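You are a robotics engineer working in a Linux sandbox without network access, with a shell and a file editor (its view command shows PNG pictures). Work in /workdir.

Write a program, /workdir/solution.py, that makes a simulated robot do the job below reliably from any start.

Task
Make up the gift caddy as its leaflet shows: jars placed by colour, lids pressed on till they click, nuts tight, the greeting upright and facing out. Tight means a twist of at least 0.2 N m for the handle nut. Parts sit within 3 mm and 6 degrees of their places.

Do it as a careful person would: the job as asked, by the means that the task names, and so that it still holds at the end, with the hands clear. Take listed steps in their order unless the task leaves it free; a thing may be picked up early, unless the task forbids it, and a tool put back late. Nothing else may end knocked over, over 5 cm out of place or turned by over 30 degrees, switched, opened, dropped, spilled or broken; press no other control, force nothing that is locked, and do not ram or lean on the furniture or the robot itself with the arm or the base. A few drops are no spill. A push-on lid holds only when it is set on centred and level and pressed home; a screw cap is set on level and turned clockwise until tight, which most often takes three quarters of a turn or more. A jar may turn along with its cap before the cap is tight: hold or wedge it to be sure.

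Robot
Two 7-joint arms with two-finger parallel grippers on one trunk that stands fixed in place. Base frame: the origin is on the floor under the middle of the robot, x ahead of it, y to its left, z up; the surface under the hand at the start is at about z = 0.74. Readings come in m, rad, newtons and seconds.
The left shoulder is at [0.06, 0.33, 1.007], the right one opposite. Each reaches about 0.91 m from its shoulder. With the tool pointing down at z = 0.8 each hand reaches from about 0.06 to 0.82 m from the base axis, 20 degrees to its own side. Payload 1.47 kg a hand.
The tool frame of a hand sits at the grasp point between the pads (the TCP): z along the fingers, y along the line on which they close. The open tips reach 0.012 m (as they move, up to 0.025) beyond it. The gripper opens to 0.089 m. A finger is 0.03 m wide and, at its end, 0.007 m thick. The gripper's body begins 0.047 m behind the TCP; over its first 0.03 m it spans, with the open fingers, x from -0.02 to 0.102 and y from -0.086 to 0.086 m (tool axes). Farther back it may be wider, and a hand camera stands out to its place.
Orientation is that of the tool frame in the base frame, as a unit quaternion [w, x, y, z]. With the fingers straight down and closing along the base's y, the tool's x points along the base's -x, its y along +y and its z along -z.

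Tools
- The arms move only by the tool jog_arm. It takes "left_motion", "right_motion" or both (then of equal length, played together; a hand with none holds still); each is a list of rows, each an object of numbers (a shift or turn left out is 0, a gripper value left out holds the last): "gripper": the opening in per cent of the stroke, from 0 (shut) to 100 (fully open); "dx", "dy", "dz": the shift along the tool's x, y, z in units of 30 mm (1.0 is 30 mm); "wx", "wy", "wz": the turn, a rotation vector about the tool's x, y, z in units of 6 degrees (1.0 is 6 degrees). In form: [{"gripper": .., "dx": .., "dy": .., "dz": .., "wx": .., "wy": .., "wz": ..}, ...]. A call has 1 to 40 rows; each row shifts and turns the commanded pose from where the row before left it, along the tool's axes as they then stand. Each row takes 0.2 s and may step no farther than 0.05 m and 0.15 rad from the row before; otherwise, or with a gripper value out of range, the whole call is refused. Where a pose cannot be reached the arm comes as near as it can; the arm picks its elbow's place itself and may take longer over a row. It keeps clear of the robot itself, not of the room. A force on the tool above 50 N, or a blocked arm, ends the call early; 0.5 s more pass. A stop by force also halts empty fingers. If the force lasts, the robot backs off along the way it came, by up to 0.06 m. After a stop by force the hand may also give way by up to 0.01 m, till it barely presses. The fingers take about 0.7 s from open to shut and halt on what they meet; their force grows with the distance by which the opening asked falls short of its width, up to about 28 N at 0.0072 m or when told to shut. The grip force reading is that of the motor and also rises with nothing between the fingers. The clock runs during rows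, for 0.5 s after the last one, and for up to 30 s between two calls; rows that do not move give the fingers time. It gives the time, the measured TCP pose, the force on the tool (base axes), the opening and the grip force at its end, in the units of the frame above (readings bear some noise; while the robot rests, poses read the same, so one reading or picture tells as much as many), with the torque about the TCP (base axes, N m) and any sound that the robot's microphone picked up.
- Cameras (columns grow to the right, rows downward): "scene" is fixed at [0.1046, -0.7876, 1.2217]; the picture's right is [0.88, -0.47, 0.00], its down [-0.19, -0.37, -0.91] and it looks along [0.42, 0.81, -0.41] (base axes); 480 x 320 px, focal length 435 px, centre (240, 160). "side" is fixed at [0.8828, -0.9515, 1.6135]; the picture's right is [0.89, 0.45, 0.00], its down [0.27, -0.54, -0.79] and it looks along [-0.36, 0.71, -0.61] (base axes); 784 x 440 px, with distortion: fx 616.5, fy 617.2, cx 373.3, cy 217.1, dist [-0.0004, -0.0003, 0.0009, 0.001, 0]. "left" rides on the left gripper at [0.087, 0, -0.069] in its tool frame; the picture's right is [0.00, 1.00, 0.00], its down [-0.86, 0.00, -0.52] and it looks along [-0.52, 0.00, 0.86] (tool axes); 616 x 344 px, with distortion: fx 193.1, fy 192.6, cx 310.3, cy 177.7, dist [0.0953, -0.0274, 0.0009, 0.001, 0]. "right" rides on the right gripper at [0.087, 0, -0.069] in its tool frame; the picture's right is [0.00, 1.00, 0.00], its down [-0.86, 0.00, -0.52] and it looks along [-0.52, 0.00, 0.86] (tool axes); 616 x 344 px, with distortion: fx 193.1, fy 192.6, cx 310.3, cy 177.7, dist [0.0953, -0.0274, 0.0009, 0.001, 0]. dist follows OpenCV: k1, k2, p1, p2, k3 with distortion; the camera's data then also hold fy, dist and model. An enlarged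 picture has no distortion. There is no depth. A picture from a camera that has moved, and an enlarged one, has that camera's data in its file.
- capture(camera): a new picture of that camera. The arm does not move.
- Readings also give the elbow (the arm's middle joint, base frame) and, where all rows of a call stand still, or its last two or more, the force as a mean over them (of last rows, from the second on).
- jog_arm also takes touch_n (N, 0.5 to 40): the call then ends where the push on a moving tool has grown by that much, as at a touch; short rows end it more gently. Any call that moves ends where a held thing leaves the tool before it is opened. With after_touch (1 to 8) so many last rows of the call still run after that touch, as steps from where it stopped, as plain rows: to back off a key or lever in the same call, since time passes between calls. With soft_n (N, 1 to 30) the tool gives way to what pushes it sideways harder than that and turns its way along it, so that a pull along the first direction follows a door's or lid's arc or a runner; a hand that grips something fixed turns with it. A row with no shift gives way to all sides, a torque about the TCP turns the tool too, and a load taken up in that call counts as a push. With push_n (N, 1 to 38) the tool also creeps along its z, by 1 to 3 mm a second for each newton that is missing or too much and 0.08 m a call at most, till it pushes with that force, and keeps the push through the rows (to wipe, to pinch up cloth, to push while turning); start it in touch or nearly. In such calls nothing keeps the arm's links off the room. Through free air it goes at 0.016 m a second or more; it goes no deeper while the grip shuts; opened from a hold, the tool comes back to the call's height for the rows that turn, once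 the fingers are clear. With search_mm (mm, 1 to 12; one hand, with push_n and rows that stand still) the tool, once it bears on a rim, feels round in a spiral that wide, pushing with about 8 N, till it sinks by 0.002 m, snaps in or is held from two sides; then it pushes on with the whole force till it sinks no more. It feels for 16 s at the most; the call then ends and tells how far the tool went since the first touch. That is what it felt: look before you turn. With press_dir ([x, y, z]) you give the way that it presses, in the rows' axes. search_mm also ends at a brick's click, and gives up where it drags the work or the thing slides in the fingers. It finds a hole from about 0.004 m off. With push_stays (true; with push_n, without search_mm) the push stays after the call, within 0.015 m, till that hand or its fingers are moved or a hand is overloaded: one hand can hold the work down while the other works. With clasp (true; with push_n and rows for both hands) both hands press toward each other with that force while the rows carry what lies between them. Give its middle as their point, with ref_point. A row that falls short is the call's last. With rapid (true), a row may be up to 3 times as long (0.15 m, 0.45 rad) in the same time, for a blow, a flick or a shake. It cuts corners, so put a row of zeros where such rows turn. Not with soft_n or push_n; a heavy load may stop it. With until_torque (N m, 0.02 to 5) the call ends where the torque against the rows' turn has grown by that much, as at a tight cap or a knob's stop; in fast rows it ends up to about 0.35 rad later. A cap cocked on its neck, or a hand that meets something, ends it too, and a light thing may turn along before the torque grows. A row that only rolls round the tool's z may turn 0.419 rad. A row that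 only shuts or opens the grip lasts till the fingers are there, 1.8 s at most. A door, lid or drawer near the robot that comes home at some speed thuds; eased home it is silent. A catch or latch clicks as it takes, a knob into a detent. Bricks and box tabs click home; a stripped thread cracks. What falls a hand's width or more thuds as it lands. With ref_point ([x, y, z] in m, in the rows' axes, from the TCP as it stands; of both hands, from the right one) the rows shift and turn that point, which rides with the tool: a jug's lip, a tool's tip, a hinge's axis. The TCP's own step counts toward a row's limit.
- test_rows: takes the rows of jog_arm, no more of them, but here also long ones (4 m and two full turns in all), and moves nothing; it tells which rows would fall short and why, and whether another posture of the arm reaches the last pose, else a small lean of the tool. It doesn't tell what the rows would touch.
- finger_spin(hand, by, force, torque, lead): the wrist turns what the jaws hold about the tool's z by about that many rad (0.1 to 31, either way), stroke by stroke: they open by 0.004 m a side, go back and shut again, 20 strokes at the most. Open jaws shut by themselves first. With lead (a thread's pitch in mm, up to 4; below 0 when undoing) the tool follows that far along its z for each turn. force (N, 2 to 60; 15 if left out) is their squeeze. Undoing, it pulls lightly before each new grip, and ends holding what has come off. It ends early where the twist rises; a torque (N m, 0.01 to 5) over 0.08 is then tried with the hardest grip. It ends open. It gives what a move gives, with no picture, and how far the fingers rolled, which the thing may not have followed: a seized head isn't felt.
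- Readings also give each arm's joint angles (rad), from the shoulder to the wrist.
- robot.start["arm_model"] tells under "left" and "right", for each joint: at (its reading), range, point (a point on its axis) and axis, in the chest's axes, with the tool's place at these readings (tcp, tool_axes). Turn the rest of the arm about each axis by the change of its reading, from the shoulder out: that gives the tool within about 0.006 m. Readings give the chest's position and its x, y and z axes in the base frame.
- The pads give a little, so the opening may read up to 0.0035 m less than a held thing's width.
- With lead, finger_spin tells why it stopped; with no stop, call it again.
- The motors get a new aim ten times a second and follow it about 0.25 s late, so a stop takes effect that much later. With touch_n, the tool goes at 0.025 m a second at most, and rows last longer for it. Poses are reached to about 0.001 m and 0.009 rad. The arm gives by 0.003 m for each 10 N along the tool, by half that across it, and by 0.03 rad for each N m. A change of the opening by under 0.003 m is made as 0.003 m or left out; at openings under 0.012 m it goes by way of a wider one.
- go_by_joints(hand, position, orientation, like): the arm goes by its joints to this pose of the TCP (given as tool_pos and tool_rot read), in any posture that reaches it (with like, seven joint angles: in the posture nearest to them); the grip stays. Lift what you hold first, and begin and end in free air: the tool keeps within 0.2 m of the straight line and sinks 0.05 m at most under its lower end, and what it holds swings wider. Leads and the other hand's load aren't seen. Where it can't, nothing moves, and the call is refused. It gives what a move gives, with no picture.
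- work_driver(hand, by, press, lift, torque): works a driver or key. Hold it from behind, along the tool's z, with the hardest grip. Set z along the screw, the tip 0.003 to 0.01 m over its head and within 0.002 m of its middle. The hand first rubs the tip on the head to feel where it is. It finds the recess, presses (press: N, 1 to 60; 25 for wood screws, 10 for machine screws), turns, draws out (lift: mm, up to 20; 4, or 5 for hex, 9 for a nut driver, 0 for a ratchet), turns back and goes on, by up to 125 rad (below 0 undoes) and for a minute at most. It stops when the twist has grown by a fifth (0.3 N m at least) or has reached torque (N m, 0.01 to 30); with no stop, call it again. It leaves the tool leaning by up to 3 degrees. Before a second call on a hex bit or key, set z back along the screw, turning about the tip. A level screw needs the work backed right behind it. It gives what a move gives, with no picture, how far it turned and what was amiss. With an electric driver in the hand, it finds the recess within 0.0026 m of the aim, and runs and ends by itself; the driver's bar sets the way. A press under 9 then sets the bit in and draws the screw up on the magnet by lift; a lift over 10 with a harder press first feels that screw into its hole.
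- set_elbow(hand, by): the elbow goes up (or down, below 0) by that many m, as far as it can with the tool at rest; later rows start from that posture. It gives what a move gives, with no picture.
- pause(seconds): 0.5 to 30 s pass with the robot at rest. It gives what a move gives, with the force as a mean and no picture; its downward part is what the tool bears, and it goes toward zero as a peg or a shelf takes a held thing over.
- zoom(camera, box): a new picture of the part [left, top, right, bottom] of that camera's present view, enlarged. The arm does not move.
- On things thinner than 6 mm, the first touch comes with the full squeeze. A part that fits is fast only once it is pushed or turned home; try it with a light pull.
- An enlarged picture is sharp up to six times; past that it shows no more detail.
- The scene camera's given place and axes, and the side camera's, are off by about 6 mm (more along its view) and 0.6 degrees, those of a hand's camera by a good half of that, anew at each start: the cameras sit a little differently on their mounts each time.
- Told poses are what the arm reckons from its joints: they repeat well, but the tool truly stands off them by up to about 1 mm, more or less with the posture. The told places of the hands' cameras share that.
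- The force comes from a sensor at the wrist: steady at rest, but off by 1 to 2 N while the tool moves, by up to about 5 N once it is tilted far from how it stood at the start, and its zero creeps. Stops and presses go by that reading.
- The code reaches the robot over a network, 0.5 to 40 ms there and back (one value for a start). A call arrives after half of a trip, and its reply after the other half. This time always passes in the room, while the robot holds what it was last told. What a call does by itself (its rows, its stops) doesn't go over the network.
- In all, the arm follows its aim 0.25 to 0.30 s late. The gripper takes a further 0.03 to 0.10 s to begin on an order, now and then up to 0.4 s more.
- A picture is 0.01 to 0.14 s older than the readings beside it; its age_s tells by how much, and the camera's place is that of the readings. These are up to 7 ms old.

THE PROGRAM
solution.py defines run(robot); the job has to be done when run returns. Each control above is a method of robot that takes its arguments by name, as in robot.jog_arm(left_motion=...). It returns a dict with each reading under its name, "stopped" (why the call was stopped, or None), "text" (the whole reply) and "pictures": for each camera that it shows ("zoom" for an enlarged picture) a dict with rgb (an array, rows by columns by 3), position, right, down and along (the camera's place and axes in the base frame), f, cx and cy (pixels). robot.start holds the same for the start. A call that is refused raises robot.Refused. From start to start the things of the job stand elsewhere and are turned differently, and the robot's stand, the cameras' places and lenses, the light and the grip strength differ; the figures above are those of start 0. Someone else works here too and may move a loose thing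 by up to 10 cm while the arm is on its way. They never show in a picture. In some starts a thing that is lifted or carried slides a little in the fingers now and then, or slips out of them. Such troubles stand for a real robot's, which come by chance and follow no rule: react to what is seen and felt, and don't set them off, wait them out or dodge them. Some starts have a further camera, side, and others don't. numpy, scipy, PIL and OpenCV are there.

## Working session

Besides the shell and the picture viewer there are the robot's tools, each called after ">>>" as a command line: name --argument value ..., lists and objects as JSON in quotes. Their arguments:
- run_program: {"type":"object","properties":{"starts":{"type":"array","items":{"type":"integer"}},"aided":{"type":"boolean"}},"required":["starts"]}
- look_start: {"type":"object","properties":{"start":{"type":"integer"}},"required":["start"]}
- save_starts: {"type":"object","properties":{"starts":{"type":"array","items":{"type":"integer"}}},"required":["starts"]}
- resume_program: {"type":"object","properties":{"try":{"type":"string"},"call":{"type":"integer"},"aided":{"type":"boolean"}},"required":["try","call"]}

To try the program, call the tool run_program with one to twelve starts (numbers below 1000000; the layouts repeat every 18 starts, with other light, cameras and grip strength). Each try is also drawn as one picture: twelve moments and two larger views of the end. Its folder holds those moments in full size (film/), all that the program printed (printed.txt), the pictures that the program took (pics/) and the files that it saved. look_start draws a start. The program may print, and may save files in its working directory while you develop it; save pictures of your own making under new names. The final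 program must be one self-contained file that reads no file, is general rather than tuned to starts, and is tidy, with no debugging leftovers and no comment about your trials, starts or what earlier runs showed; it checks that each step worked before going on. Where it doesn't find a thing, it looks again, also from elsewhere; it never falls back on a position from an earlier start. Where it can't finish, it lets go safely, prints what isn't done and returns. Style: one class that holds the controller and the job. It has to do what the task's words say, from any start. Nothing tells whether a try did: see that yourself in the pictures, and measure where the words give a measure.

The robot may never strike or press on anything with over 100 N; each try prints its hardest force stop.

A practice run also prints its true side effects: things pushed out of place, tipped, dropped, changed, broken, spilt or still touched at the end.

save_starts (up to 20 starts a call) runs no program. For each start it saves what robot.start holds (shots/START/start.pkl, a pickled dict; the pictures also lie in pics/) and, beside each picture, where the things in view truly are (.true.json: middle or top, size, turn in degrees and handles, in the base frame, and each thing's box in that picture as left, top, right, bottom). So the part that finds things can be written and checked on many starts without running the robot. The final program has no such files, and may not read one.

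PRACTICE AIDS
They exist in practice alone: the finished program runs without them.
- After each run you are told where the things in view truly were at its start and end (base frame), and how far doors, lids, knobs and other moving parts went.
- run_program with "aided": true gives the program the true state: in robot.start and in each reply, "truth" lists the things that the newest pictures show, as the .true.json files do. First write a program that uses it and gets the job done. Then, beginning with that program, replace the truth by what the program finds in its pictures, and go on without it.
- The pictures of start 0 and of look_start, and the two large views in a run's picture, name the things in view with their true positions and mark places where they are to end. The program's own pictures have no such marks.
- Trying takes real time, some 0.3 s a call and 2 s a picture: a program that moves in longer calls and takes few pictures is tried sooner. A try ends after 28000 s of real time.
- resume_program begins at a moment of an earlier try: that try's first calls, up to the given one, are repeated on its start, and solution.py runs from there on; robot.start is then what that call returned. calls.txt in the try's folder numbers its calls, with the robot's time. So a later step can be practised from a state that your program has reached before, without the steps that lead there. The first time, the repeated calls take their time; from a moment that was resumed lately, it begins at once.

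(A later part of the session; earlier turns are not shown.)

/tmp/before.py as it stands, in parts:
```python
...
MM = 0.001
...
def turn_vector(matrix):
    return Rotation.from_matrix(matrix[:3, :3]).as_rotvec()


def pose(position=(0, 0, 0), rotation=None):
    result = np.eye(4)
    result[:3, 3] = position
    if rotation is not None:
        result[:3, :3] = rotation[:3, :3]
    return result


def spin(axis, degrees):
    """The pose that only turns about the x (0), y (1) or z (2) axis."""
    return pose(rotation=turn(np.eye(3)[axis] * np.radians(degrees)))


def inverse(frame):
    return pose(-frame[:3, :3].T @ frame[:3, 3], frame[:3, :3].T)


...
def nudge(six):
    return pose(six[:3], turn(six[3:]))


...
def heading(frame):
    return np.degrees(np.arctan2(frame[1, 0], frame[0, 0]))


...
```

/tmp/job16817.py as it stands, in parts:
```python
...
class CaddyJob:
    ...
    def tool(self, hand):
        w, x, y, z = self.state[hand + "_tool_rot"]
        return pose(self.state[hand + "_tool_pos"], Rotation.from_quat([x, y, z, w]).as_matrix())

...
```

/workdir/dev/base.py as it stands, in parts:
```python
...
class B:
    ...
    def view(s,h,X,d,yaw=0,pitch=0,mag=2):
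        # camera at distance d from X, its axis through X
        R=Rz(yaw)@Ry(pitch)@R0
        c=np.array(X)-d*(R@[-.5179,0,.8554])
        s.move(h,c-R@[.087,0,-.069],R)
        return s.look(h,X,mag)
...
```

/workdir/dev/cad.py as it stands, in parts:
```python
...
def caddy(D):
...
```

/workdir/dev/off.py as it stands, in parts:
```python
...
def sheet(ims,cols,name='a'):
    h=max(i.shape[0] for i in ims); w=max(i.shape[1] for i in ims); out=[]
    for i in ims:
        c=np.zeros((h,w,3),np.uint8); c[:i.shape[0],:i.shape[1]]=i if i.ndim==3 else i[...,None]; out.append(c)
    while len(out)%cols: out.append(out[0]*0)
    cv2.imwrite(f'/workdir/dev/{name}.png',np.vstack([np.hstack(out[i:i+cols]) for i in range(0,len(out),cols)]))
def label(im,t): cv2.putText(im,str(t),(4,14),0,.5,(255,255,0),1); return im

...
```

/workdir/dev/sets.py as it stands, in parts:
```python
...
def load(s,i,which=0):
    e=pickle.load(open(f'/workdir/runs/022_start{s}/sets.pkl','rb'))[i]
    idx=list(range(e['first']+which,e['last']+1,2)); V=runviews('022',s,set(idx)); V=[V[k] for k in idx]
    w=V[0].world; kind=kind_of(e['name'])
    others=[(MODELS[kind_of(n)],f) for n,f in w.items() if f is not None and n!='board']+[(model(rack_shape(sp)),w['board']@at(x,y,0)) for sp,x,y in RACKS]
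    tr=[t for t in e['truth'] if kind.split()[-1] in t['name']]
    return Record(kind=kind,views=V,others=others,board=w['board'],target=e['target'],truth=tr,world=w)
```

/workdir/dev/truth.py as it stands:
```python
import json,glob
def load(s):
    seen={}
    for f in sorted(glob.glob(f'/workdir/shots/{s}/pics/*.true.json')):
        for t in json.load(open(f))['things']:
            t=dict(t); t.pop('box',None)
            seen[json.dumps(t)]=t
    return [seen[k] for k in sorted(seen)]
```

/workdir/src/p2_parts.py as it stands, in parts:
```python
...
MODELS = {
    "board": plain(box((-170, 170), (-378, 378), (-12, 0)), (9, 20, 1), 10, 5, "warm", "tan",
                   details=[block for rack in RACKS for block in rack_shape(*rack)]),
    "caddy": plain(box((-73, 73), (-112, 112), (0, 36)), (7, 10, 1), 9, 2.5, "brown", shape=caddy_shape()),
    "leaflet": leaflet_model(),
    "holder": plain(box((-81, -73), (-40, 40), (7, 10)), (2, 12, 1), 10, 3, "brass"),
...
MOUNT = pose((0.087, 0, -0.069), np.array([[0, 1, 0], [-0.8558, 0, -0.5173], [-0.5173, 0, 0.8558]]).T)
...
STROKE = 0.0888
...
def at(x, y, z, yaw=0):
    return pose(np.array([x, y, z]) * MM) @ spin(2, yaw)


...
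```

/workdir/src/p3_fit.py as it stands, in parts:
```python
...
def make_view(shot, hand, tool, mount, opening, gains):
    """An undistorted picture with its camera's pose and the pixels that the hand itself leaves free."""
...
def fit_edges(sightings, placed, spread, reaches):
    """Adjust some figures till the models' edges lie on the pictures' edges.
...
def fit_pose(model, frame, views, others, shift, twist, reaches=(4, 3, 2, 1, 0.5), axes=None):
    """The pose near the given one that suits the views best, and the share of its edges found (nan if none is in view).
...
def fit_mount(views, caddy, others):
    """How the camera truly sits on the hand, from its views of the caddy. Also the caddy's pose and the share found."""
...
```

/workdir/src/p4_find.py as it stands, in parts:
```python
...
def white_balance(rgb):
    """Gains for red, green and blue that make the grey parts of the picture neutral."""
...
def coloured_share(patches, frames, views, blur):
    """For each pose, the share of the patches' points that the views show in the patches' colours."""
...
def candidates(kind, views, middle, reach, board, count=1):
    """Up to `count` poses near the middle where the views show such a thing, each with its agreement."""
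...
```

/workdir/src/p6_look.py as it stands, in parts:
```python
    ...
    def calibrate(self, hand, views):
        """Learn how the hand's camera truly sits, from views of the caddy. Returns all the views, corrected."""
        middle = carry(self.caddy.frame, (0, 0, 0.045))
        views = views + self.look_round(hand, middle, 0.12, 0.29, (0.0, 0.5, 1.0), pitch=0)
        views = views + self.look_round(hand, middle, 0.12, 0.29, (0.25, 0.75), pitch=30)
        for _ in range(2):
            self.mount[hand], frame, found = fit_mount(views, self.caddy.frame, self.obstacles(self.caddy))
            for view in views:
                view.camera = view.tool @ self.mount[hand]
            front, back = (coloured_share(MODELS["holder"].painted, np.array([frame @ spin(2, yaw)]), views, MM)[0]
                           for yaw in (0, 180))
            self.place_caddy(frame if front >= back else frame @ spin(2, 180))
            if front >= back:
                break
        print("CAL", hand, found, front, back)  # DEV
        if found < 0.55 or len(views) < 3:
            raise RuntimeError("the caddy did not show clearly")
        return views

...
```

```bash
cd /workdir; cut -c1-90 runs/040_start149/calls.txt | grep -n zoom | head -14; cat runs/040_start149/pics/017_zoom.json | head -c 600; echo; grep -n "def fit_mount" -A32 src/p3_fit.py; grep -n "def make_view" -A28 src/*.py | cut -d- -f3- ; grep -n "def white_balance" -A12 src/*.py | cut -d- -f3-; python3 - <<'E'
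import cv2,glob,numpy as np
fs=sorted(glob.glob('runs/040_start149/pics/*_zoom.png'))[:12]
ims=[cv2.resize(cv2.imread(f),(462,258),interpolation=cv2.INTER_AREA) for f in fs]
print([cv2.imread(f).shape for f in fs[:3]])
cv2.imwrite('dev/a.png',np.vstack([np.hstack(ims[i:i+3]) for i in range(0,12,3)]))
E
```

```text
13:13 28.9 s zoom
21:21 43.7 s zoom
25:25 53.1 s zoom
28:28 59.8 s zoom
32:32 67.7 s zoom
34:34 71.2 s zoom
37:37 77.3 s zoom
44:44 90.0 s zoom
48:48 97.8 s zoom
52:52 105.6 s zoom
54:54 109.3 s zoom
57:57 115.5 s zoom
59:59 118.3 s zoom
65:65 130.5 s zoom
{"position": [0.4681, -0.1, 1.1707], "right": [0.0018, -1.0, -0.0007], "down": [-1.0, -0.0018, 0.0007], "along": [-0.0007, 0.0007, -1.0], "f": 195.1, "cx": 316.2, "cy": 182.2, "age_s": 0.09}
195:def fit_mount(views, caddy, others):
196-    """How the camera truly sits on the hand, from its views of the caddy. Also the caddy's pose and the share found."""
197-    def solved(figures):
198-        return MOUNT @ nudge(figures[:6]), caddy @ nudge(figures[6:])
199-
200-    def placed(figures):
201-        mount, frame = solved(figures)
202-        return [(view.tool @ mount, frame) for view in views]
203-
204-    spread = np.r_[np.full(3, 4 * MM), np.full(3, 0.012), 8 * MM, 8 * MM, 0.02 * MM, 0.001, 0.001, 0.03]
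205-    figures, found = fit_edges([(view, MODELS["caddy"], others) for view in views], placed, spread,
206-                               (7, 6, 5, 4, 3, 2, 1, 0.5, 0.3))
207-    return *solved(figures), float(np.min(np.nan_to_num(found)))
208-
209-
src/p3_fit.py:3:def make_view(shot, hand, tool, mount, opening, gains):
    """An undistorted picture with its camera's pose and the pixels that the hand itself leaves free."""
    rgb = np.asarray(shot["rgb"])
    tone = cv2.GaussianBlur(np.sqrt(rgb.astype(np.float32) / 255 + 0.02), (0, 0), 0.7)
    grain = max(float(np.median(np.linalg.norm(np.diff(tone, axis=1), axis=2))), 0.002)
    view = Record(rgb=rgb, tone=tone, grain=grain, f=shot["f"], centre=np.array([shot["cx"], shot["cy"]]) - 0.5,
                  hand=hand, tool=tool, camera=tool @ mount, free=np.ones(rgb.shape[:2], np.uint8), gains=gains, maps={})
    body = hand_at(opening + 0.002).shape
    for solid in [body[0], *body[6:]]:
        corners = carry(inverse(mount), rim(solid, 1.5 * MM))
        cv2.fillConvexPoly(view.free, cv2.convexHull(np.round(project(view, corners)).astype(np.int32)), 0)
    return view


def project(view, points):
    """Pixel places of points that are given in the camera's frame."""
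    return points[..., :2] / np.maximum(points[..., 2:], 0.01) * view.f + view.centre


def sample(image, pixels):
    flat = pixels.reshape(-1, 2).astype(np.float32)
    padded = np.resize(flat, (len(flat) // 1000 + 1, 1000, 2))
    values = cv2.remap(image, padded, None, cv2.INTER_LINEAR, borderMode=cv2.BORDER_REPLICATE)
    return values.reshape(-1, *image.shape[2:])[:len(flat)].reshape(*pixels.shape[:-1], *image.shape[2:])


def shown(view, pixels, margin=4):
    """Which pixels lie in the picture and not on the hand."""
    inside = ((pixels > margin) & (pixels < np.array(view.rgb.shape[1::-1]) - 1 - margin)).all(-1)
src/p4_find.py:3:def white_balance(rgb):
    """Gains for red, green and blue that make the grey parts of the picture neutral."""
    pixels = np.asarray(rgb)[::2, ::2].reshape(-1, 3).astype(np.float32)
    pixels = pixels[(pixels.min(1) > 60) & (pixels.max(1) < 245)]
    gains = np.ones(3, np.float32)
    for tolerance in (0.25, 0.15, 0.1, 0.07):
        balanced = pixels * gains
        grey = pixels[balanced.min(1) > (1 - tolerance) * balanced.max(1)]
        if len(grey) > 100:
            gains = 1 / np.median(grey / grey.mean(1, keepdims=True), 0)
    return gains


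[(346, 616, 3), (346, 616, 3), (346, 616, 3)]
```

View /workdir/dev/a.png

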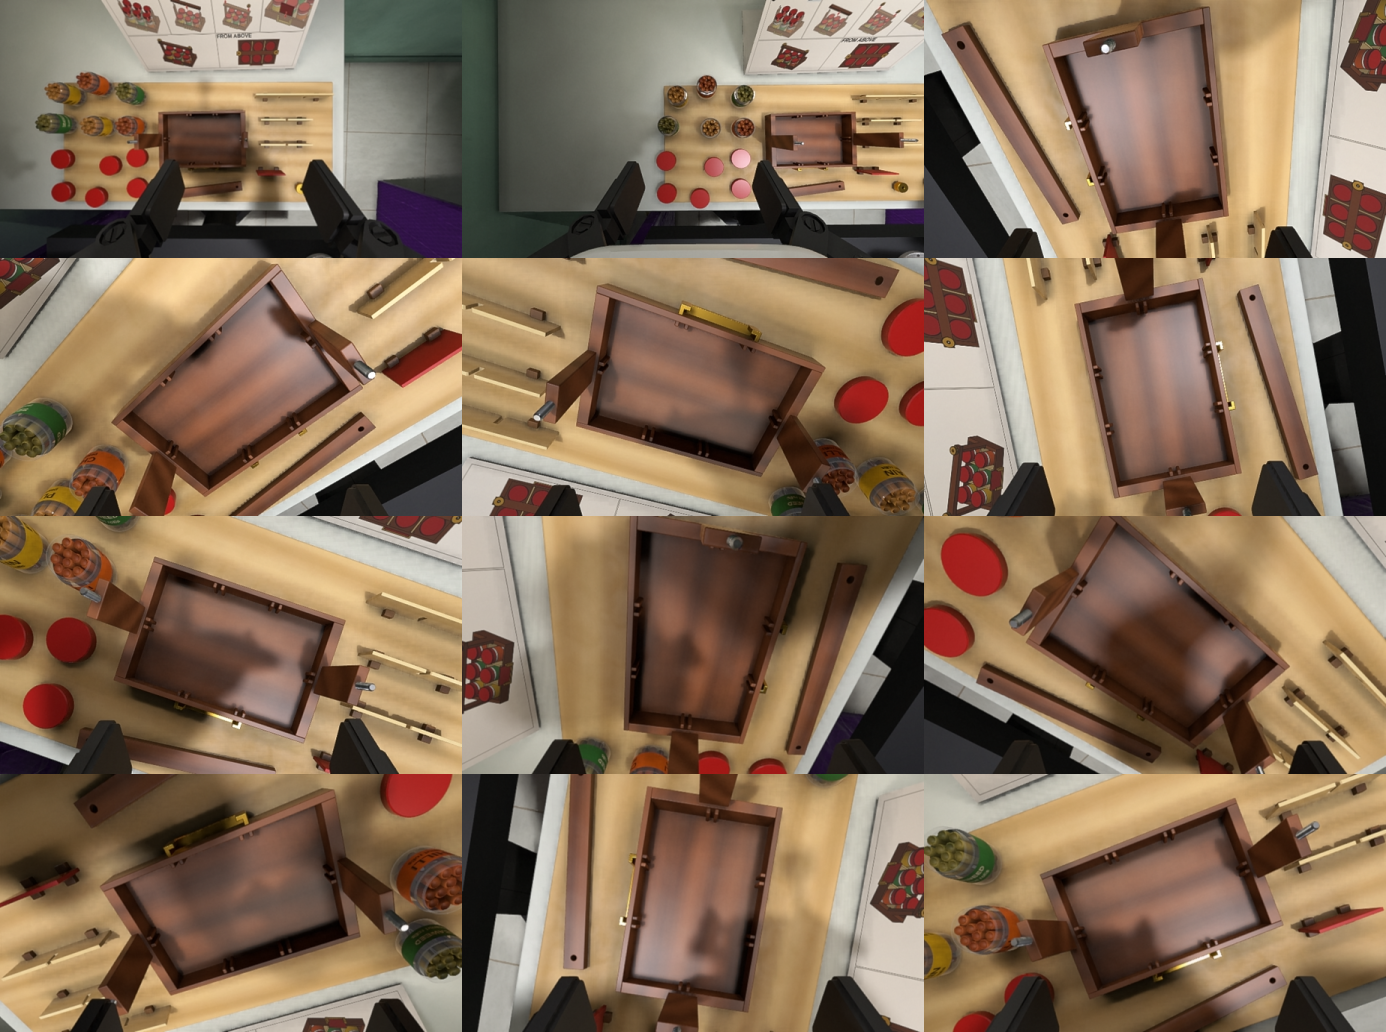

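```bash
cd /workdir/dev; cat > t6.py <<'E'
from off import *
import re
def picviews(d,n=None):
    out=[]; G={}
    for i,f in enumerate(sorted(glob.glob(d+'/pics/*_zoom.png'))[:n]):
        j=json.load(open(f[:-3]+'json')); j['rgb']=cv2.imread(f)[...,::-1].copy()
        cam=pose(np.array(j['position']),Rotation.from_matrix(np.array([j['right'],j['down'],j['along']]).T).as_matrix())
        out.append((j,cam@inverse(MOUNT)))
    return out
def first(d,c,k=0):
    P=picviews(d,12*(k+1))[12*k:]; res={}
    for hand,idx in (('right',[0,2,3,4,5,6]),('left',[1,7,8,9,10,11])):
        g=white_balance(P[idx[0]][0]['rgb'])
        res[hand]=[make_view(P[i][0],hand,P[i][1],MOUNT,STROKE,g) for i in idx]
    return res
def fm(views,caddy,others):
    def solved(figures): return MOUNT @ nudge(figures[:6]), caddy @ nudge(figures[6:])
    def placed(figures):
        mount, frame = solved(figures); return [(view.tool @ mount, frame) for view in views]
    spread = np.r_[np.full(3, 4 * MM), np.full(3, 0.012), 8 * MM, 8 * MM, 0.02 * MM, 0.001, 0.001, 0.03]
    figures, found = fit_edges([(view, MODELS["caddy"], others) for view in views], placed, spread,(7, 6, 5, 4, 3, 2, 1, 0.5, 0.3))
    return *solved(figures),found,figures
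if __name__=='__main__':
  for d in sys.argv[1:]:
    d='/workdir/runs/'+d
    V=first(d,None); wide=[V['right'][0],V['left'][0]]
    b=candidates("board", wide, np.array([0.55, 0.05]), 0.3, None)[0]; c=candidates("caddy", wide, b[0][:3, 3], 0.35, b[0])[0]
    fr,_=fit_pose(MODELS['caddy'], c[0], wide, [], (10, 10, 0.01), (0.01, 0.01, 4), (8, 6, 4, 4, 3, 2, 1))
    print(d[-12:],'board %.2f caddy %.2f'%(b[1],c[1]),end=' ')
    for h in ('right','left'):
        m,fr,found,fig=fm(V[h],fr,[])
        for v in V[h]: v.camera=v.tool@m
        front, back = (coloured_share(MODELS["holder"].painted, np.array([fr @ spin(2, yaw)]), V[h], MM)[0] for yaw in (0, 180))
        if back>front:
            m,fr,found,fig=fm(V[h],fr@spin(2,180),[])
        print(h[0],np.round(found,2),'%.2f/%.2f'%(front,back),end=' ')
    print((fr[:3,3]*1e3).round(1),round(heading(fr),1),flush=True)
E
python3 t6.py 040_start149 040_start145 040_start146 040_start147 040_start148 040_start150 > /tmp/a.txt 2>&1 & python3 t6.py 040_start152 040_start153 040_start156 040_start157 040_start159 040_start161 > /tmp/b.txt 2>&1; wait; cut -c1-200 /tmp/a.txt /tmp/b.txt; grep -h "^CAL" ../runs/03[479]*/printed.txt | awk '{printf "%.2f ", $3}'; grep -n "def fit_edges" -A52 ../src/p3_fit.py | cut -d- -f2-
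```

```text
040_start149 board 0.93 caddy 0.90 r [0.56 0.85 0.94 0.89 0.91 0.93] 0.19/0.00 l [0.93 0.53 0.33 0.52 0.61 0.55] 0.05/0.00 [453.   -2.5 752. ] 1.2
040_start145 board 0.93 caddy 0.83 r [0.7  0.88 0.89 0.93 0.92 0.92] 0.20/0.00 l [0.76 0.8  0.89 0.8  0.87 0.86] 0.39/0.00 [674.4 170.5 752. ] -0.5
040_start146 board 0.93 caddy 0.87 r [0.45 0.86 0.91 0.91 0.94 0.93] 0.20/0.00 l [0.57 0.81 0.81 0.88 0.89 0.85] 0.11/0.00 [525.5 120.4 752. ] 0.8
040_start147 board 0.94 caddy 0.90 r [0.92 0.87 0.91 0.92 0.91 0.92] 0.27/0.00 l [0.9  0.92 0.9  0.89 0.94 0.9 ] 0.22/0.00 [574.5 119.4 752. ] 0.2
040_start148 board 0.96 caddy 0.91 r [0.77 0.84 0.92 0.91 0.93 0.92] 0.25/0.00 l [0.93 0.83 0.9  0.87 0.93 0.89] 0.24/0.00 [526.1  18.5 752. ] 0.2
040_start150 board 0.94 caddy 0.91 r [0.89 0.88 0.91 0.9  0.92 0.91] 0.27/0.00 l [0.87 0.81 0.87 0.87 0.91 0.88] 0.24/0.00 [574.3  70.4 752. ] -0.3
040_start152 board 0.87 caddy 0.92 r [0.84 0.91 0.9  0.88 0.93 0.93] 0.24/0.00 l [0.88 0.91 0.87 0.88 0.91 0.89] 0.26/0.00 [573.9  19.8 752. ] 0.2
040_start153 board 0.95 caddy 0.90 r [0.89 0.81 0.88 0.87 0.92 0.9 ] 0.22/0.00 l [0.94 0.88 0.9  0.88 0.9  0.91] 0.19/0.00 [525.1  71.7 752. ] 0.1
040_start156 board 0.95 caddy 0.91 r [0.9  0.85 0.87 0.89 0.91 0.88] 0.30/0.00 l [0.86 0.86 0.88 0.9  0.94 0.91] 0.26/0.00 [623.1  13.9 752. ] 0.7
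040_start157 board 0.94 caddy 0.90 r [0.89 0.89 0.87 0.87 0.92 0.92] 0.23/0.00 l [0.84 0.94 0.9  0.92 0.94 0.92] 0.29/0.00 [625.5  18.4 752. ] 0.1
040_start159 board 0.92 caddy 0.89 r [0.63 0.88 0.91 0.9  0.9  0.93] 0.18/0.00 l [0.83 0.83 0.83 0.88 0.92 0.87] 0.13/0.00 [474.   19.1 752. ] 0.4
040_start161 board 0.94 caddy 0.89 r [0.58 0.88 0.88 0.89 0.89 0.89] 0.17/0.00 l [0.72 0.88 0.88 0.9  0.88 0.91] 0.15/0.00 [649.2 110.5 752. ] 90.9
78:def fit_edges(sightings, placed, spread, reaches):
    """Adjust some figures till the models' edges lie on the pictures' edges.

    sightings: (view, model, other things) for each picture; placed(figures) gives for each of them the poses
    of the camera and of the model. The figures start at zero and are expected within `spread` of it; each
    round looks for edges within its reach (mm). Each camera may also point a little off, as the arm's posture has it.
    Returns the figures and, for each sighting, the share of the model's edges that were found.
    """
    count = len(spread)
    spread = np.r_[spread, np.full(3 * len(sightings), 0.0015)]
    figures = np.zeros(len(spread))

    def pointed(values):
        return [(camera @ pose(rotation=turn(off)), frame)
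                for (camera, frame), off in zip(placed(values[:count]), values[count:].reshape(-1, 3))]

    for reach in reaches:
        marks = []
        for (view, model, others), (camera, frame) in zip(sightings, pointed(figures)):
            view = Record(**{**vars(view), "camera": camera})
            points, tangents = visible_edges(model, frame, view, others)
            pixels, normals = edge_normals(view, inverse(camera) @ frame, points, tangents)
            per_mm = view.f * MM / max(carry(inverse(camera) @ frame, model.middle)[2], 0.05)
            fine = max(1.0, 0.3 * per_mm)
            offsets, clear = nearest_edges(view, pixels, normals, max(fine, reach * per_mm))
            marks.append(Record(view=view, points=points, normals=normals / fine, clear=clear,
                                goals=pixels + normals * offsets[:, None],
                                reach=np.full(len(points), max(1.0, reach * per_mm / fine))))

        def misses(values):
            return [((project(m.view, carry(inverse(camera) @ frame, m.points)) - m.goals) * m.normals).sum(1)
                    for m, (camera, frame) in zip(marks, pointed(values))]

        miss = np.concatenate(misses(figures))
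        clear, reach = np.concatenate([m.clear for m in marks]), np.concatenate([m.reach for m in marks])
        slopes = np.stack([(np.concatenate(misses(figures + 1e-5 * row)) - miss) / 1e-5
                           for row in block_diag(np.eye(count), np.tile(np.eye(3), len(marks)))], 1)
        owner = np.repeat(np.eye(len(marks)), [len(m.points) for m in marks], 0)
        slopes = np.hstack([slopes[:, :count], np.tile(slopes[:, count:], len(marks)) * np.repeat(owner, 3, 1)])
        change = np.zeros(len(spread))
        for scale in np.geomspace(reach, np.maximum(0.4, reach / 4), 6) if len(miss) else ():
            weight = 0.25 * clear / (1 + ((miss + slopes @ change) / scale) ** 2) ** 2 / scale ** 2
            change = -np.linalg.solve((slopes.T * weight) @ slopes + np.diag(spread ** -2.0),
                                      (slopes.T * weight) @ miss + figures / spread ** 2)
        figures = figures + change
    found = [np.mean((np.abs(miss) < 1.0) & (m.clear > 0.25)) if len(miss) >= 10 else np.nan
             for m, miss in zip(marks, misses(figures))]
    return figures[:count], np.array(found)


def fit_pose(model, frame, views, others, shift, twist, reaches=(4, 3, 2, 1, 0.5), axes=None):
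    """The pose near the given one that suits the views best, and the share of its edges found (nan if none is in view).
```

```bash
cd /workdir/dev; cat > t7.py <<'E'
from t6 import *
def fm2(views,caddy,start,reaches,sp):
    def solved(figures): return start @ nudge(figures[:6]), caddy @ nudge(figures[6:])
    def placed(figures):
        mount, frame = solved(figures); return [(view.tool @ mount, frame) for view in views]
    figures, found = fit_edges([(view, MODELS["caddy"], []) for view in views], placed, sp,reaches)
    return *solved(figures),found,figures
S=np.r_[np.full(3, 4 * MM), np.full(3, 0.012), 8 * MM, 8 * MM, 0.02 * MM, 0.001, 0.001, 0.03]
T=np.r_[np.full(3, 4 * MM), np.full(3, 0.012), .7 * MM, .7 * MM, 0.02 * MM, 0.001, 0.001, 0.003]
def fig(m): d=inverse(MOUNT)@m; return (np.r_[d[:3,3],turn_vector(d)]*1e3).round(1)
d='/workdir/runs/040_start149'
V=first(d,None); wide=[V['right'][0],V['left'][0]]
b=candidates("board", wide, np.array([0.55, 0.05]), 0.3, None)[0]; c=candidates("caddy", wide, b[0][:3, 3], 0.35, b[0])[0]
fr,_=fit_pose(MODELS['caddy'], c[0], wide, [], (10, 10, 0.01), (0.01, 0.01, 4), (8, 6, 4, 4, 3, 2, 1))
if abs(heading(fr))>90: fr=fr@spin(2,180)
R=(7, 6, 5, 4, 3, 2, 1, 0.5, 0.3)
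m,fr,found,_=fm2(V['right'],fr,MOUNT,R,S); print(fig(m),(fr[:3,3]*1e3).round(1),found.round(2))
for name,re_,sp in (('now',R,S),('tight',R,T),('wide',(14,12,10,8,*R),S),('wide tight',(14,12,10,8,*R),T),('twice',R+R,S),('long',(7,7,7,7,6,6,5,5,4,4,3,2,1,.5,.3),S)):
    t0=time.time(); m,f2,found,_=fm2(V['left'],fr,MOUNT,re_,sp); print(name,fig(m),(f2[:3,3]*1e3).round(1),found.round(2),round(time.time()-t0,1))
E
python3 t7.py; grep -n "def nearest_edges" -A26 ../src/p3_fit.py | cut -d- -f2-
```

```text
[ 0.7  0.9 -3.5 -0.4 -0.6  4.9] [454.3  -1.7 752. ] [0.56 0.85 0.94 0.89 0.91 0.93]
now [-2.1  2.4 -4.8 -2.  -1.4  0.4] [453.   -2.5 752. ] [0.93 0.53 0.33 0.52 0.61 0.55] 0.5
tight [-1.9  1.9 -4.9 -3.5 -1.9  0.6] [453.1  -2.3 752. ] [0.94 0.54 0.33 0.52 0.61 0.55] 0.6
wide [-5.1  2.7  8.  -8.2 -0.7 -8. ] [453.3  -3.  752. ] [0.62 0.9  0.88 0.88 0.89 0.89] 1.0
wide tight [-4.7  2.7  8.  -7.9 -2.4 -5.2] [453.3  -2.9 752. ] [0.61 0.9  0.88 0.88 0.9  0.88] 1.0
twice [-1.9  3.3 -4.9  0.3 -1.8 -0.5] [453.   -2.6 752. ] [0.93 0.52 0.34 0.5  0.61 0.55] 1.2
long [-5.1  2.7  8.  -8.2 -0.8 -7.9] [453.3  -3.  752. ] [0.62 0.9  0.88 0.88 0.89 0.89] 1.1
62:def nearest_edges(view, pixels, normals, reach):
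    """For each pixel, how far along its normal the picture's edge lies, and how clear that is (0 to 1)."""
    steps = np.arange(-np.ceil(2 * reach) - 2, np.ceil(2 * reach) + 2.1, 0.5)
    line = pixels[:, None] + normals[:, None] * steps[:, None]
    along = normals[:, None, ::-1] * (-1, 1)
    profile = sum(sample(view.tone, line + shift * along) for shift in (-1.5, 0, 1.5)) / 3
    slope = np.linalg.norm(profile[:, 2:] - profile[:, :-2], axis=2)
    before, middle, after = slope[:, :-2], slope[:, 1:-1], slope[:, 2:]
    steps = steps[2:-2]
    clear = np.clip(middle / (middle + 4 * view.grain) * 1.25 - 0.25, 0, 1)
    best = ((middle >= before) & (middle > after)) * np.sqrt(middle) * clear * np.exp(-0.5 * (steps / reach) ** 2)
    at = np.arange(len(pixels)), best.argmax(1)
    fine = 0.25 * (after[at] - before[at]) / np.maximum(2 * middle[at] - before[at] - after[at], 1e-6)
    return steps[at[1]] + np.clip(fine, -0.5, 0.5), clear[at] * (best[at] > 0)


def fit_edges(sightings, placed, spread, reaches):
    """Adjust some figures till the models' edges lie on the pictures' edges.

    sightings: (view, model, other things) for each picture; placed(figures) gives for each of them the poses
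    of the camera and of the model. The figures start at zero and are expected within `spread` of it; each
    round looks for edges within its reach (mm). Each camera may also point a little off, as the arm's posture has it.
    Returns the figures and, for each sighting, the share of the model's edges that were found.
    """
    count = len(spread)
    spread = np.r_[spread, np.full(3 * len(sightings), 0.0015)]
    figures = np.zeros(len(spread))
```

```bash
cd /workdir; python3 - <<'E'
p='src/p3_fit.py'; s=open(p).read()
a=s.index('def fit_mount('); b=s.index('float(np.min(np.nan_to_num(found)))\n',a)+len('float(np.min(np.nan_to_num(found)))\n')
s=s[:a]+'''def fit_mount(views, caddy, others):
    """How the camera truly sits on the hand, from its views of the caddy. Also the caddy's pose and the share found.

    The mount is least certain along the camera's view, so the fit sets out from several places along it.
    """
    def fit_from(mount):
        def solved(figures):
            return mount @ nudge(figures[:6]), caddy @ nudge(figures[6:])

        def placed(figures):
            on_hand, frame = solved(figures)
            return [(view.tool @ on_hand, frame) for view in views]

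        spread = np.r_[np.full(3, 4 * MM), np.full(3, 0.012), 8 * MM, 8 * MM, 0.02 * MM, 0.001, 0.001, 0.03]
        figures, found = fit_edges([(view, MODELS["caddy"], others) for view in views], placed, spread,
                                   (12, 10, 8, 7, 6, 5, 4, 3, 2, 1, 0.5, 0.3))
        return *solved(figures), float(np.mean(np.nan_to_num(found)))

    return max((fit_from(MOUNT @ at(0, 0, along)) for along in (0, -8, 8)), key=lambda fit: fit[2])
'''+s[b:]
open(p,'w').write(s)
p='src/p6_look.py'; s=open(p).read()
s=s.replace('if found < 0.55 or len(views) < 3:','if found < 0.62 or len(views) < 3:')
open(p,'w').write(s)
E
cd dev; cat > t8.py <<'E'
from t6 import *
def fig(m): d=inverse(MOUNT)@m; return (np.r_[d[:3,3],turn_vector(d)]*1e3)
for d in sys.argv[1:]:
  try:
    V=first(d,None); wide=[V['right'][0],V['left'][0]]
    b=candidates("board", wide, np.array([0.55, 0.05]), 0.3, None)[0]; c=candidates("caddy", wide, b[0][:3, 3], 0.35, b[0])[0]
    fr,_=fit_pose(MODELS['caddy'], c[0], wide, [], (10, 10, 0.01), (0.01, 0.01, 4), (8, 6, 4, 4, 3, 2, 1))
    out=d.split('/')[-1]+' b%.2f c%.2f'%(b[1],c[1])
    for h in ('right','left'):
        for _ in range(2):
            m,f2,found=fit_mount(V[h],fr,[])
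            for v in V[h]: v.camera=v.tool@m
            front, back = (coloured_share(MODELS["holder"].painted, np.array([f2 @ spin(2, yaw)]), V[h], MM)[0] for yaw in (0, 180))
            if back>front: fr=fr@spin(2,180)
            else: break
        m0,f0,found0,_=fm(V[h],fr,[]); fr=f2
        out+=f' | {h[0]} {np.mean(found0):.2f}>{found:.2f} z{fig(m)[2]:.0f} d{np.abs(fig(m)-fig(m0))[:3].max():.1f} {front:.2f}/{back:.2f}'
    print(out,flush=True)
  except Exception as e: print(d,repr(e)[:80])
E
ls -d ../runs/039_* ../runs/040_* ../runs/037_* > /tmp/l.txt; python3 t8.py $(head -18 /tmp/l.txt) > /tmp/a.txt 2>&1 & python3 t8.py $(tail -18 /tmp/l.txt) > /tmp/b.txt 2>&1; wait; cut -c1-150 /tmp/a.txt /tmp/b.txt
```

```text
037_start108 b0.95 c0.92 | r 0.85>0.85 z-0 d0.0 0.22/0.00 | l 0.88>0.88 z-3 d0.0 0.23/0.00
037_start109 b0.95 c0.86 | r 0.87>0.87 z-6 d0.0 0.19/0.00 | l 0.89>0.89 z-11 d0.0 0.41/0.00
037_start110 b0.95 c0.89 | r 0.91>0.91 z0 d0.0 0.24/0.00 | l 0.88>0.88 z3 d0.0 0.14/0.00
037_start111 b0.92 c0.90 | r 0.91>0.91 z1 d0.0 0.27/0.00 | l 0.88>0.88 z8 d0.0 0.21/0.00
037_start112 b0.96 c0.90 | r 0.87>0.87 z1 d0.0 0.14/0.00 | l 0.91>0.91 z-6 d0.0 0.23/0.00
037_start115 b0.95 c0.90 | r 0.83>0.83 z5 d0.0 0.20/0.00 | l 0.86>0.86 z-5 d0.0 0.28/0.00
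037_start116 b0.95 c0.90 | r 0.85>0.85 z-4 d0.0 0.32/0.00 | l 0.89>0.89 z-9 d0.0 0.27/0.00
037_start117 b0.95 c0.87 | r 0.84>0.84 z-2 d0.0 0.21/0.00 | l 0.84>0.84 z-1 d1.4 0.18/0.00
037_start118 b0.95 c0.90 | r 0.91>0.91 z-2 d0.0 0.28/0.00 | l 0.90>0.90 z-4 d0.0 0.32/0.00
037_start121 b0.94 c0.91 | r 0.89>0.89 z2 d0.0 0.30/0.00 | l 0.89>0.89 z3 d0.0 0.26/0.00
037_start124 b0.94 c0.90 | r 0.85>0.85 z-2 d0.5 0.12/0.00 | l 0.87>0.87 z-6 d0.0 0.27/0.00
037_start125 b0.93 c0.89 | r 0.86>0.86 z1 d0.0 0.20/0.00 | l 0.83>0.83 z4 d0.0 0.15/0.00
039_start127 b0.94 c0.86 | r 0.91>0.91 z1 d0.0 0.22/0.00 | l 0.87>0.88 z-4 d0.0 0.32/0.00
039_start128 b0.95 c0.91 | r 0.91>0.91 z1 d0.0 0.20/0.00 | l 0.90>0.90 z2 d0.0 0.19/0.00
039_start130 b0.95 c0.89 | r 0.92>0.92 z2 d0.0 0.07/0.00 | l 0.88>0.88 z3 d0.0 0.25/0.00
039_start131 b0.95 c0.92 | r 0.91>0.91 z-1 d0.0 0.18/0.00 | l 0.91>0.91 z-1 d0.0 0.16/0.00
039_start132 b0.95 c0.91 | r 0.85>0.86 z-4 d0.0 0.28/0.00 | l 0.82>0.82 z2 d0.0 0.25/0.00
039_start134 b0.94 c0.90 | r 0.89>0.89 z0 d0.0 0.27/0.00 | l 0.87>0.87 z2 d0.0 0.30/0.00
039_start135 b0.93 c0.89 | r 0.88>0.88 z3 d0.0 0.21/0.00 | l 0.85>0.85 z1 d0.0 0.25/0.00
039_start137 b0.94 c0.92 | r 0.90>0.90 z4 d0.0 0.27/0.00 | l 0.87>0.87 z1 d0.0 0.28/0.00
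039_start138 b0.95 c0.92 | r 0.85>0.85 z4 d0.0 0.25/0.00 | l 0.87>0.87 z-3 d0.0 0.29/0.00
039_start140 b0.92 c0.86 | r 0.86>0.86 z1 d0.0 0.21/0.00 | l 0.84>0.84 z9 d0.2 0.17/0.00
039_start141 b0.93 c0.89 | r 0.88>0.88 z7 d0.0 0.19/0.00 | l 0.90>0.90 z7 d0.0 0.19/0.00
039_start143 b0.93 c0.88 | r 0.90>0.90 z4 d0.0 0.23/0.00 | l 0.86>0.86 z2 d0.0 0.16/0.00
040_start145 b0.93 c0.83 | r 0.87>0.87 z-1 d0.0 0.20/0.00 | l 0.83>0.83 z-9 d0.0 0.39/0.00
040_start146 b0.93 c0.87 | r 0.83>0.84 z3 d0.0 0.20/0.00 | l 0.80>0.80 z-4 d0.0 0.11/0.00
040_start147 b0.94 c0.90 | r 0.91>0.91 z-3 d0.0 0.27/0.00 | l 0.91>0.91 z-2 d0.0 0.22/0.00
040_start148 b0.96 c0.91 | r 0.88>0.88 z-4 d0.0 0.25/0.00 | l 0.89>0.89 z1 d0.0 0.24/0.00
040_start149 b0.93 c0.90 | r 0.84>0.85 z-3 d0.0 0.19/0.00 | l 0.58>0.84 z8 d12.9 0.17/0.00
040_start150 b0.94 c0.91 | r 0.90>0.90 z-1 d0.0 0.27/0.00 | l 0.87>0.87 z1 d0.0 0.24/0.00
040_start152 b0.87 c0.92 | r 0.90>0.90 z2 d0.0 0.24/0.00 | l 0.89>0.89 z4 d0.0 0.26/0.00
040_start153 b0.95 c0.90 | r 0.88>0.88 z-1 d0.0 0.22/0.00 | l 0.90>0.90 z-3 d0.0 0.19/0.00
040_start156 b0.95 c0.91 | r 0.88>0.89 z3 d0.0 0.30/0.00 | l 0.89>0.89 z2 d0.0 0.26/0.00
040_start157 b0.94 c0.90 | r 0.89>0.89 z-4 d0.0 0.23/0.00 | l 0.91>0.91 z-5 d0.0 0.29/0.00
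040_start159 b0.92 c0.89 | r 0.86>0.86 z-5 d0.0 0.18/0.00 | l 0.86>0.86 z2 d0.0 0.13/0.00
040_start161 b0.94 c0.89 | r 0.84>0.84 z-6 d0.0 0.17/0.00 | l 0.86>0.86 z7 d0.0 0.15/0.00
```

```bash
cd /workdir; python3 - <<'E'
import cv2,glob,numpy as np
fs=sorted(glob.glob('runs/040_start147/pics/*_zoom.png'))
print(len(fs),fs[-14:][0],fs[-1])
ims=[cv2.resize(cv2.imread(f),(462,258),interpolation=cv2.INTER_AREA) for f in fs[-9:]]
cv2.imwrite('dev/a.png',np.vstack([np.hstack(ims[i:i+3]) for i in range(0,9,3)]))
E
```

```text
306 runs/040_start147/pics/949_zoom.png runs/040_start147/pics/981_zoom.png
```

View /workdir/dev/a.png

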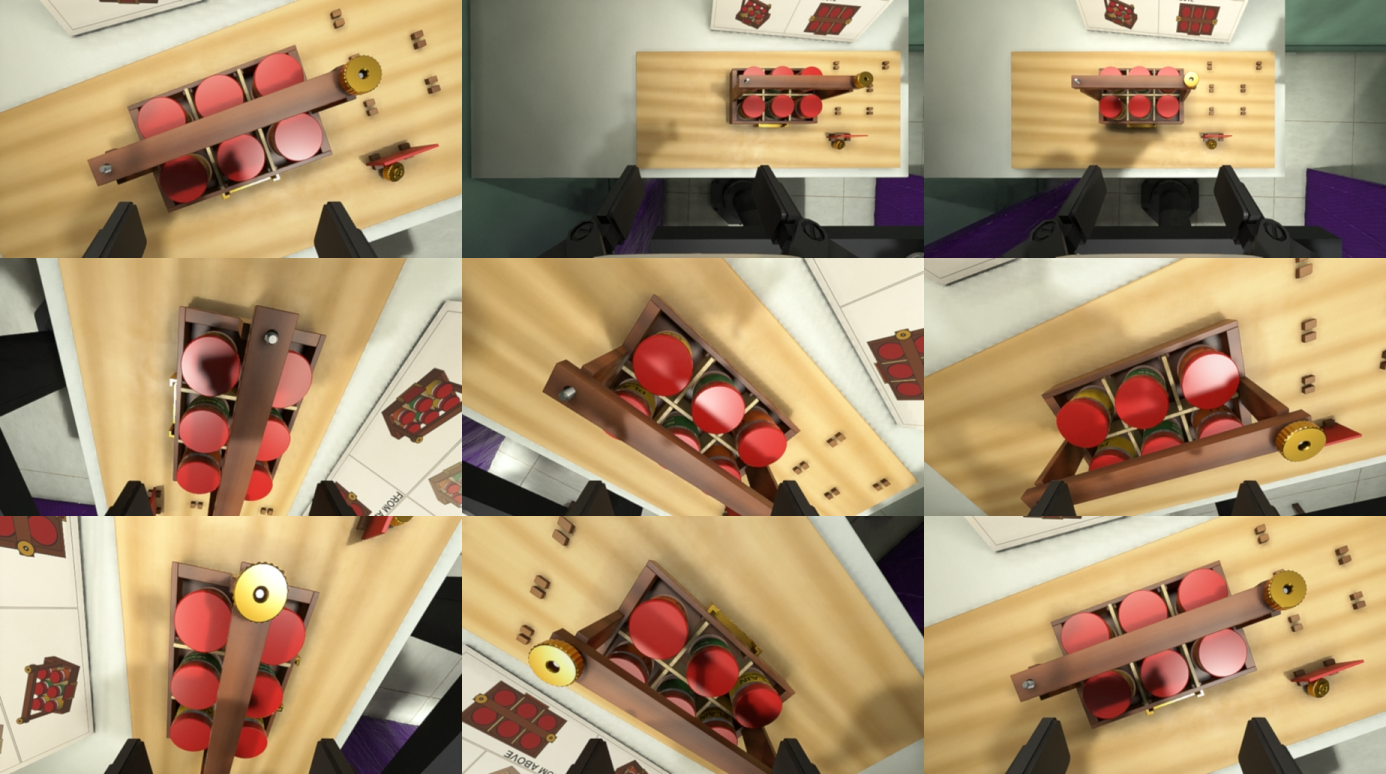

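```bash
cd /workdir; cat > dev/t9.py <<'E'
from t6 import *
d='/workdir/runs/040_start147'; fs=sorted(glob.glob(d+'/pics/*_zoom.png'),key=lambda f:int(f.split('/')[-1].split('_')[0])); c=np.array([.444,-.074,.763]); L=[]
for f in fs[-75:]:
    j=json.load(open(f[:-3]+'json')); R=np.array([j['right'],j['down'],j['along']]); p=R@(c-j['position'])
    u=p[:2]/p[2]*j['f']+(j['cx'],j['cy']); s=j['f']/p[2]*.001
    if p[2]>0 and 40<u[0]<576 and 30<u[1]<316: L.append((s,f,u))
L.sort(key=lambda e:-e[0]); ims=[]
for s,f,u in L[:8]:
    r=int(55*s); im=cv2.getRectSubPix(cv2.imread(f),(2*r,2*r),tuple(map(float,u))); ims.append(label(cv2.resize(im,(320,320),interpolation=cv2.INTER_CUBIC),f.split('/')[-1][:4]))
sheet(ims,4)
E
cd dev; python3 t9.py; cat ck.py; sed -n 150,264p ../src/p6_look.py
```

```text
# loadck(run,start,call) -> a FakeJob at that checkpoint (kinematic fake robot)
from fake import *
import __main__
for _n in ('Record',): setattr(__main__,_n,globals()[_n])
class U(pickle.Unpickler):
    def find_class(s,m,n):
        if n=='Record': return Record
        return super().find_class(m,n)
def loadck(run,s,call):
    d=f'/workdir/runs/{run}_start{s}'
    ck=U(open(f'{d}/ck_{call}.pkl','rb')).load(); start=ck.pop('start'); ck.pop('calls')
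    L=pickle.load(open(d+'/log.pkl','rb')); now=[o for n,c,k,o in L if n<=call and 'left_tool_rot' in o][-1]
    r=Fake(start); r.st={**now,'stopped':None}; j=FakeJob(r); vars(j).update(ck); j.state=r.st; j.out=''
    for t in j.things: t.model=MODELS[t.kind]
    for t in (j.caddy,j.board,j.leaflet): t.model=MODELS[t.name]
    for step,told in zip(j.steps,STEPS):
        for pl,(k,h,e) in zip(step,told): pl.home,pl.entry=h,e*MM
    if j.room is None: j.room=j.board.frame
    j.caddy.kind='caddy'; j.caddy.home=None
    r.attach(j); r.aim=dict(j.aim); return j
        """Look round the spot from many sides: check what is believed to lie there, and search for what is missing."""
        spot = np.r_[spot[:2], BOARD_TOP + 0.025]
        hand = self.free_hand(spot)
        views = self.look_round(hand, spot, 0.15, 0.27, np.linspace(0, 1, 5))
        views += self.look_round(hand, spot, 0.15, 0.3, (0.5,), 28)
        if np.linalg.norm(self.middle(self.caddy) - spot) < 0.2 and not self.track(self.caddy, views):
            self.find_caddy()
        doubted = [thing for thing in self.loose()
                   if np.linalg.norm(self.middle(thing) - spot) < 0.14 and not self.confirm(thing, views)]
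        sought = self.missing() + doubted
        for thing in doubted:
            self.lose(thing)
        for thing in sought:
            others = self.obstacles() + self.supports()
            seats = [seat for seat in self.seats(thing) if np.linalg.norm((seat[:3, 3] - spot)[:2]) < 0.14]
            frames = guesses(thing.kind, views, spot, 0.16, others, self.board.frame) + [thing.last_seen] * (thing in doubted)
            thing.frame = locate(thing.kind, frames + seats, views, others, seats)
            print("FOUND", thing.name, thing.frame is not None and ((self.middle(thing) * 1000).round(), round(lean(thing.frame))))  # DEV

    def search(self):
        """Find what is missing: where it was last seen, then all over the table."""
        for thing in self.missing():
            if thing.frame is None and thing.last_seen is not None:
                self.review(carry(thing.last_seen, thing.model.middle))
        if self.missing():
            self.sweeps += 1
            self.take_stock()
        for y, x in product((0.0, 0.2, -0.2, 0.4, -0.36, 0.58), (-0.1, 0.1)):
            if self.missing():
                self.review(carry(self.board.frame, (x, y, 0)))
        if self.missing():
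            raise RuntimeError(f"the {self.missing()[0].kind} is missing")

    def check_board(self):
        """See whether the board has been moved. If so, all that stands on it has gone along and is measured anew."""
        board, hand = self.board, self.free_hand(self.focus)
        views = [self.overview(hand, self.room[1, 3] + SIDE[hand] * y) for y in (0.2, -0.05)]
        _, unmoved = fit_pose(board.model, board.frame, views, [], (3, 3, 0.01), (0.01, 0.01, 0.5), (3, 2, 1, 0.5))
        frame, found = find_moved(board.model, board.frame, [], views)
        print("BOARD", round(unmoved, 2), round(found, 2), show(frame, board.frame))  # DEV
        if found > max(unmoved + 0.1, 0.55):
            for thing in self.loose():
                thing.studied = False
            carried = [thing for thing in self.loose() if beyond(board.frame, self.middle(thing)).max() < 0]
            for thing in (self.caddy, *self.racks, *carried):
                thing.frame = frame @ inverse(board.frame) @ thing.frame
            board.frame = frame
            self.place_caddy(self.caddy.frame)
            self.find_caddy()

    def find_caddy(self):
        """Find the caddy after it has been moved."""
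        middle = self.middle(self.caddy)
        views = self.look_round(self.free_hand(middle), middle, 0.22, 0.33, (0.1, 0.5, 0.9))
        contents = [(thing.model, thing.home) for thing in self.things if thing.home is not None]
        frame, found = find_moved(self.caddy.model, self.caddy.frame, contents, views)
        if not found > 0.66:
            raise RuntimeError("the caddy was not found")
        self.place_caddy(frame)

    def study(self, thing):
        """Measure a thing closely from several sides."""
        middle = self.middle(thing)
        views = self.look_round(self.free_hand(middle), middle, thing.model.half.max(), 0.24, (0.05, 0.35, 0.65, 0.95))
        if thing.kind == "plaque":
            views += self.look_at_face(thing, -1) or self.look_at_face(thing, 1)
        frame = locate(thing.kind, [thing.frame], views, self.obstacles(thing) + self.supports(), self.seats(thing))
        print("STUDY", thing.name, frame is not None and show(frame, thing.frame))  # DEV
        if frame is None:
            self.lose(thing)
            raise RuntimeError(f"the {thing.kind} is not where it was")
        points = carry(frame, thing.model.hull)
        sunk = min(distance_to(other.shape, carry(inverse(place), points)).min() for other, place in self.supports())
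        thing.frame, thing.studied = lifted(frame, -min(sunk, 0)), True

    def track(self, anchor, views, others=()):
        """Measure the caddy or a rack once more. Returns whether it is where it was believed to be."""
        level = pose(np.r_[anchor.frame[:2, 3], BOARD_TOP]) @ spin(2, heading(anchor.frame))
        frame, found = fit_pose(anchor.model, level, views, self.obstacles(anchor) + list(others), (3, 3, 0.5), (0.05, 0.05, 1),
                                (4, 3, 2, 1, 0.5, 0.3))
        print("TRACK", round(found, 2), show(frame, anchor.frame), end=" ")  # DEV
        there = found > (0.55 if np.linalg.norm((frame - anchor.frame)[:2, 3]) < 1.5 * MM else 0.68)
        if there:
            anchor.frame = frame
            self.place_caddy(self.caddy.frame)
        return there

    def track_caddy(self, views, others=()):
        if not self.track(self.caddy, views, others):
            raise RuntimeError("the caddy is not where it was")

    def confirm(self, thing, views, others=(), height=0.01, tilt=0.01):
        """Measure a resting thing once more. Returns whether it is where it was believed to be."""
        frame, found = fit_pose(thing.model, thing.frame, views, self.obstacles(thing) + list(others), (4, 4, height),
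                                (tilt, tilt, 0.01 if thing.kind in ROUND and abs(thing.frame[2, 2]) > 0.99 else 3),
                                (4, 3, 2, 1, 0.5, 0.3))
        print("CONFIRM", thing.name, round(found, 2), show(frame, thing.frame))  # DEV
        if found > 0.5:
            thing.frame = frame
            if thing.home is not None:
                thing.home = inverse(self.caddy.frame) @ frame
        return found > 0.5

    def watch(self, hand, points, anchor):
        """The other hand's picture of the points, set right by a second one of the anchor."""
        view = self.picture(OTHER[hand], points, 0.02)
        if anchor is not self.board:
            whole = self.picture_of(OTHER[hand], anchor, 0.02)
            found = align(whole, anchor.model, anchor.frame, self.obstacles(anchor) + self.bodies(hand, self.tool(hand)))
            print("ALIGN", round(found, 2), show(whole.camera, view.camera)[-14:], end=" ")  # DEV
            if found < 0.48 and anchor is self.caddy:
                raise RuntimeError("the caddy is not where it was")
            view.camera = whole.camera
        return view
```

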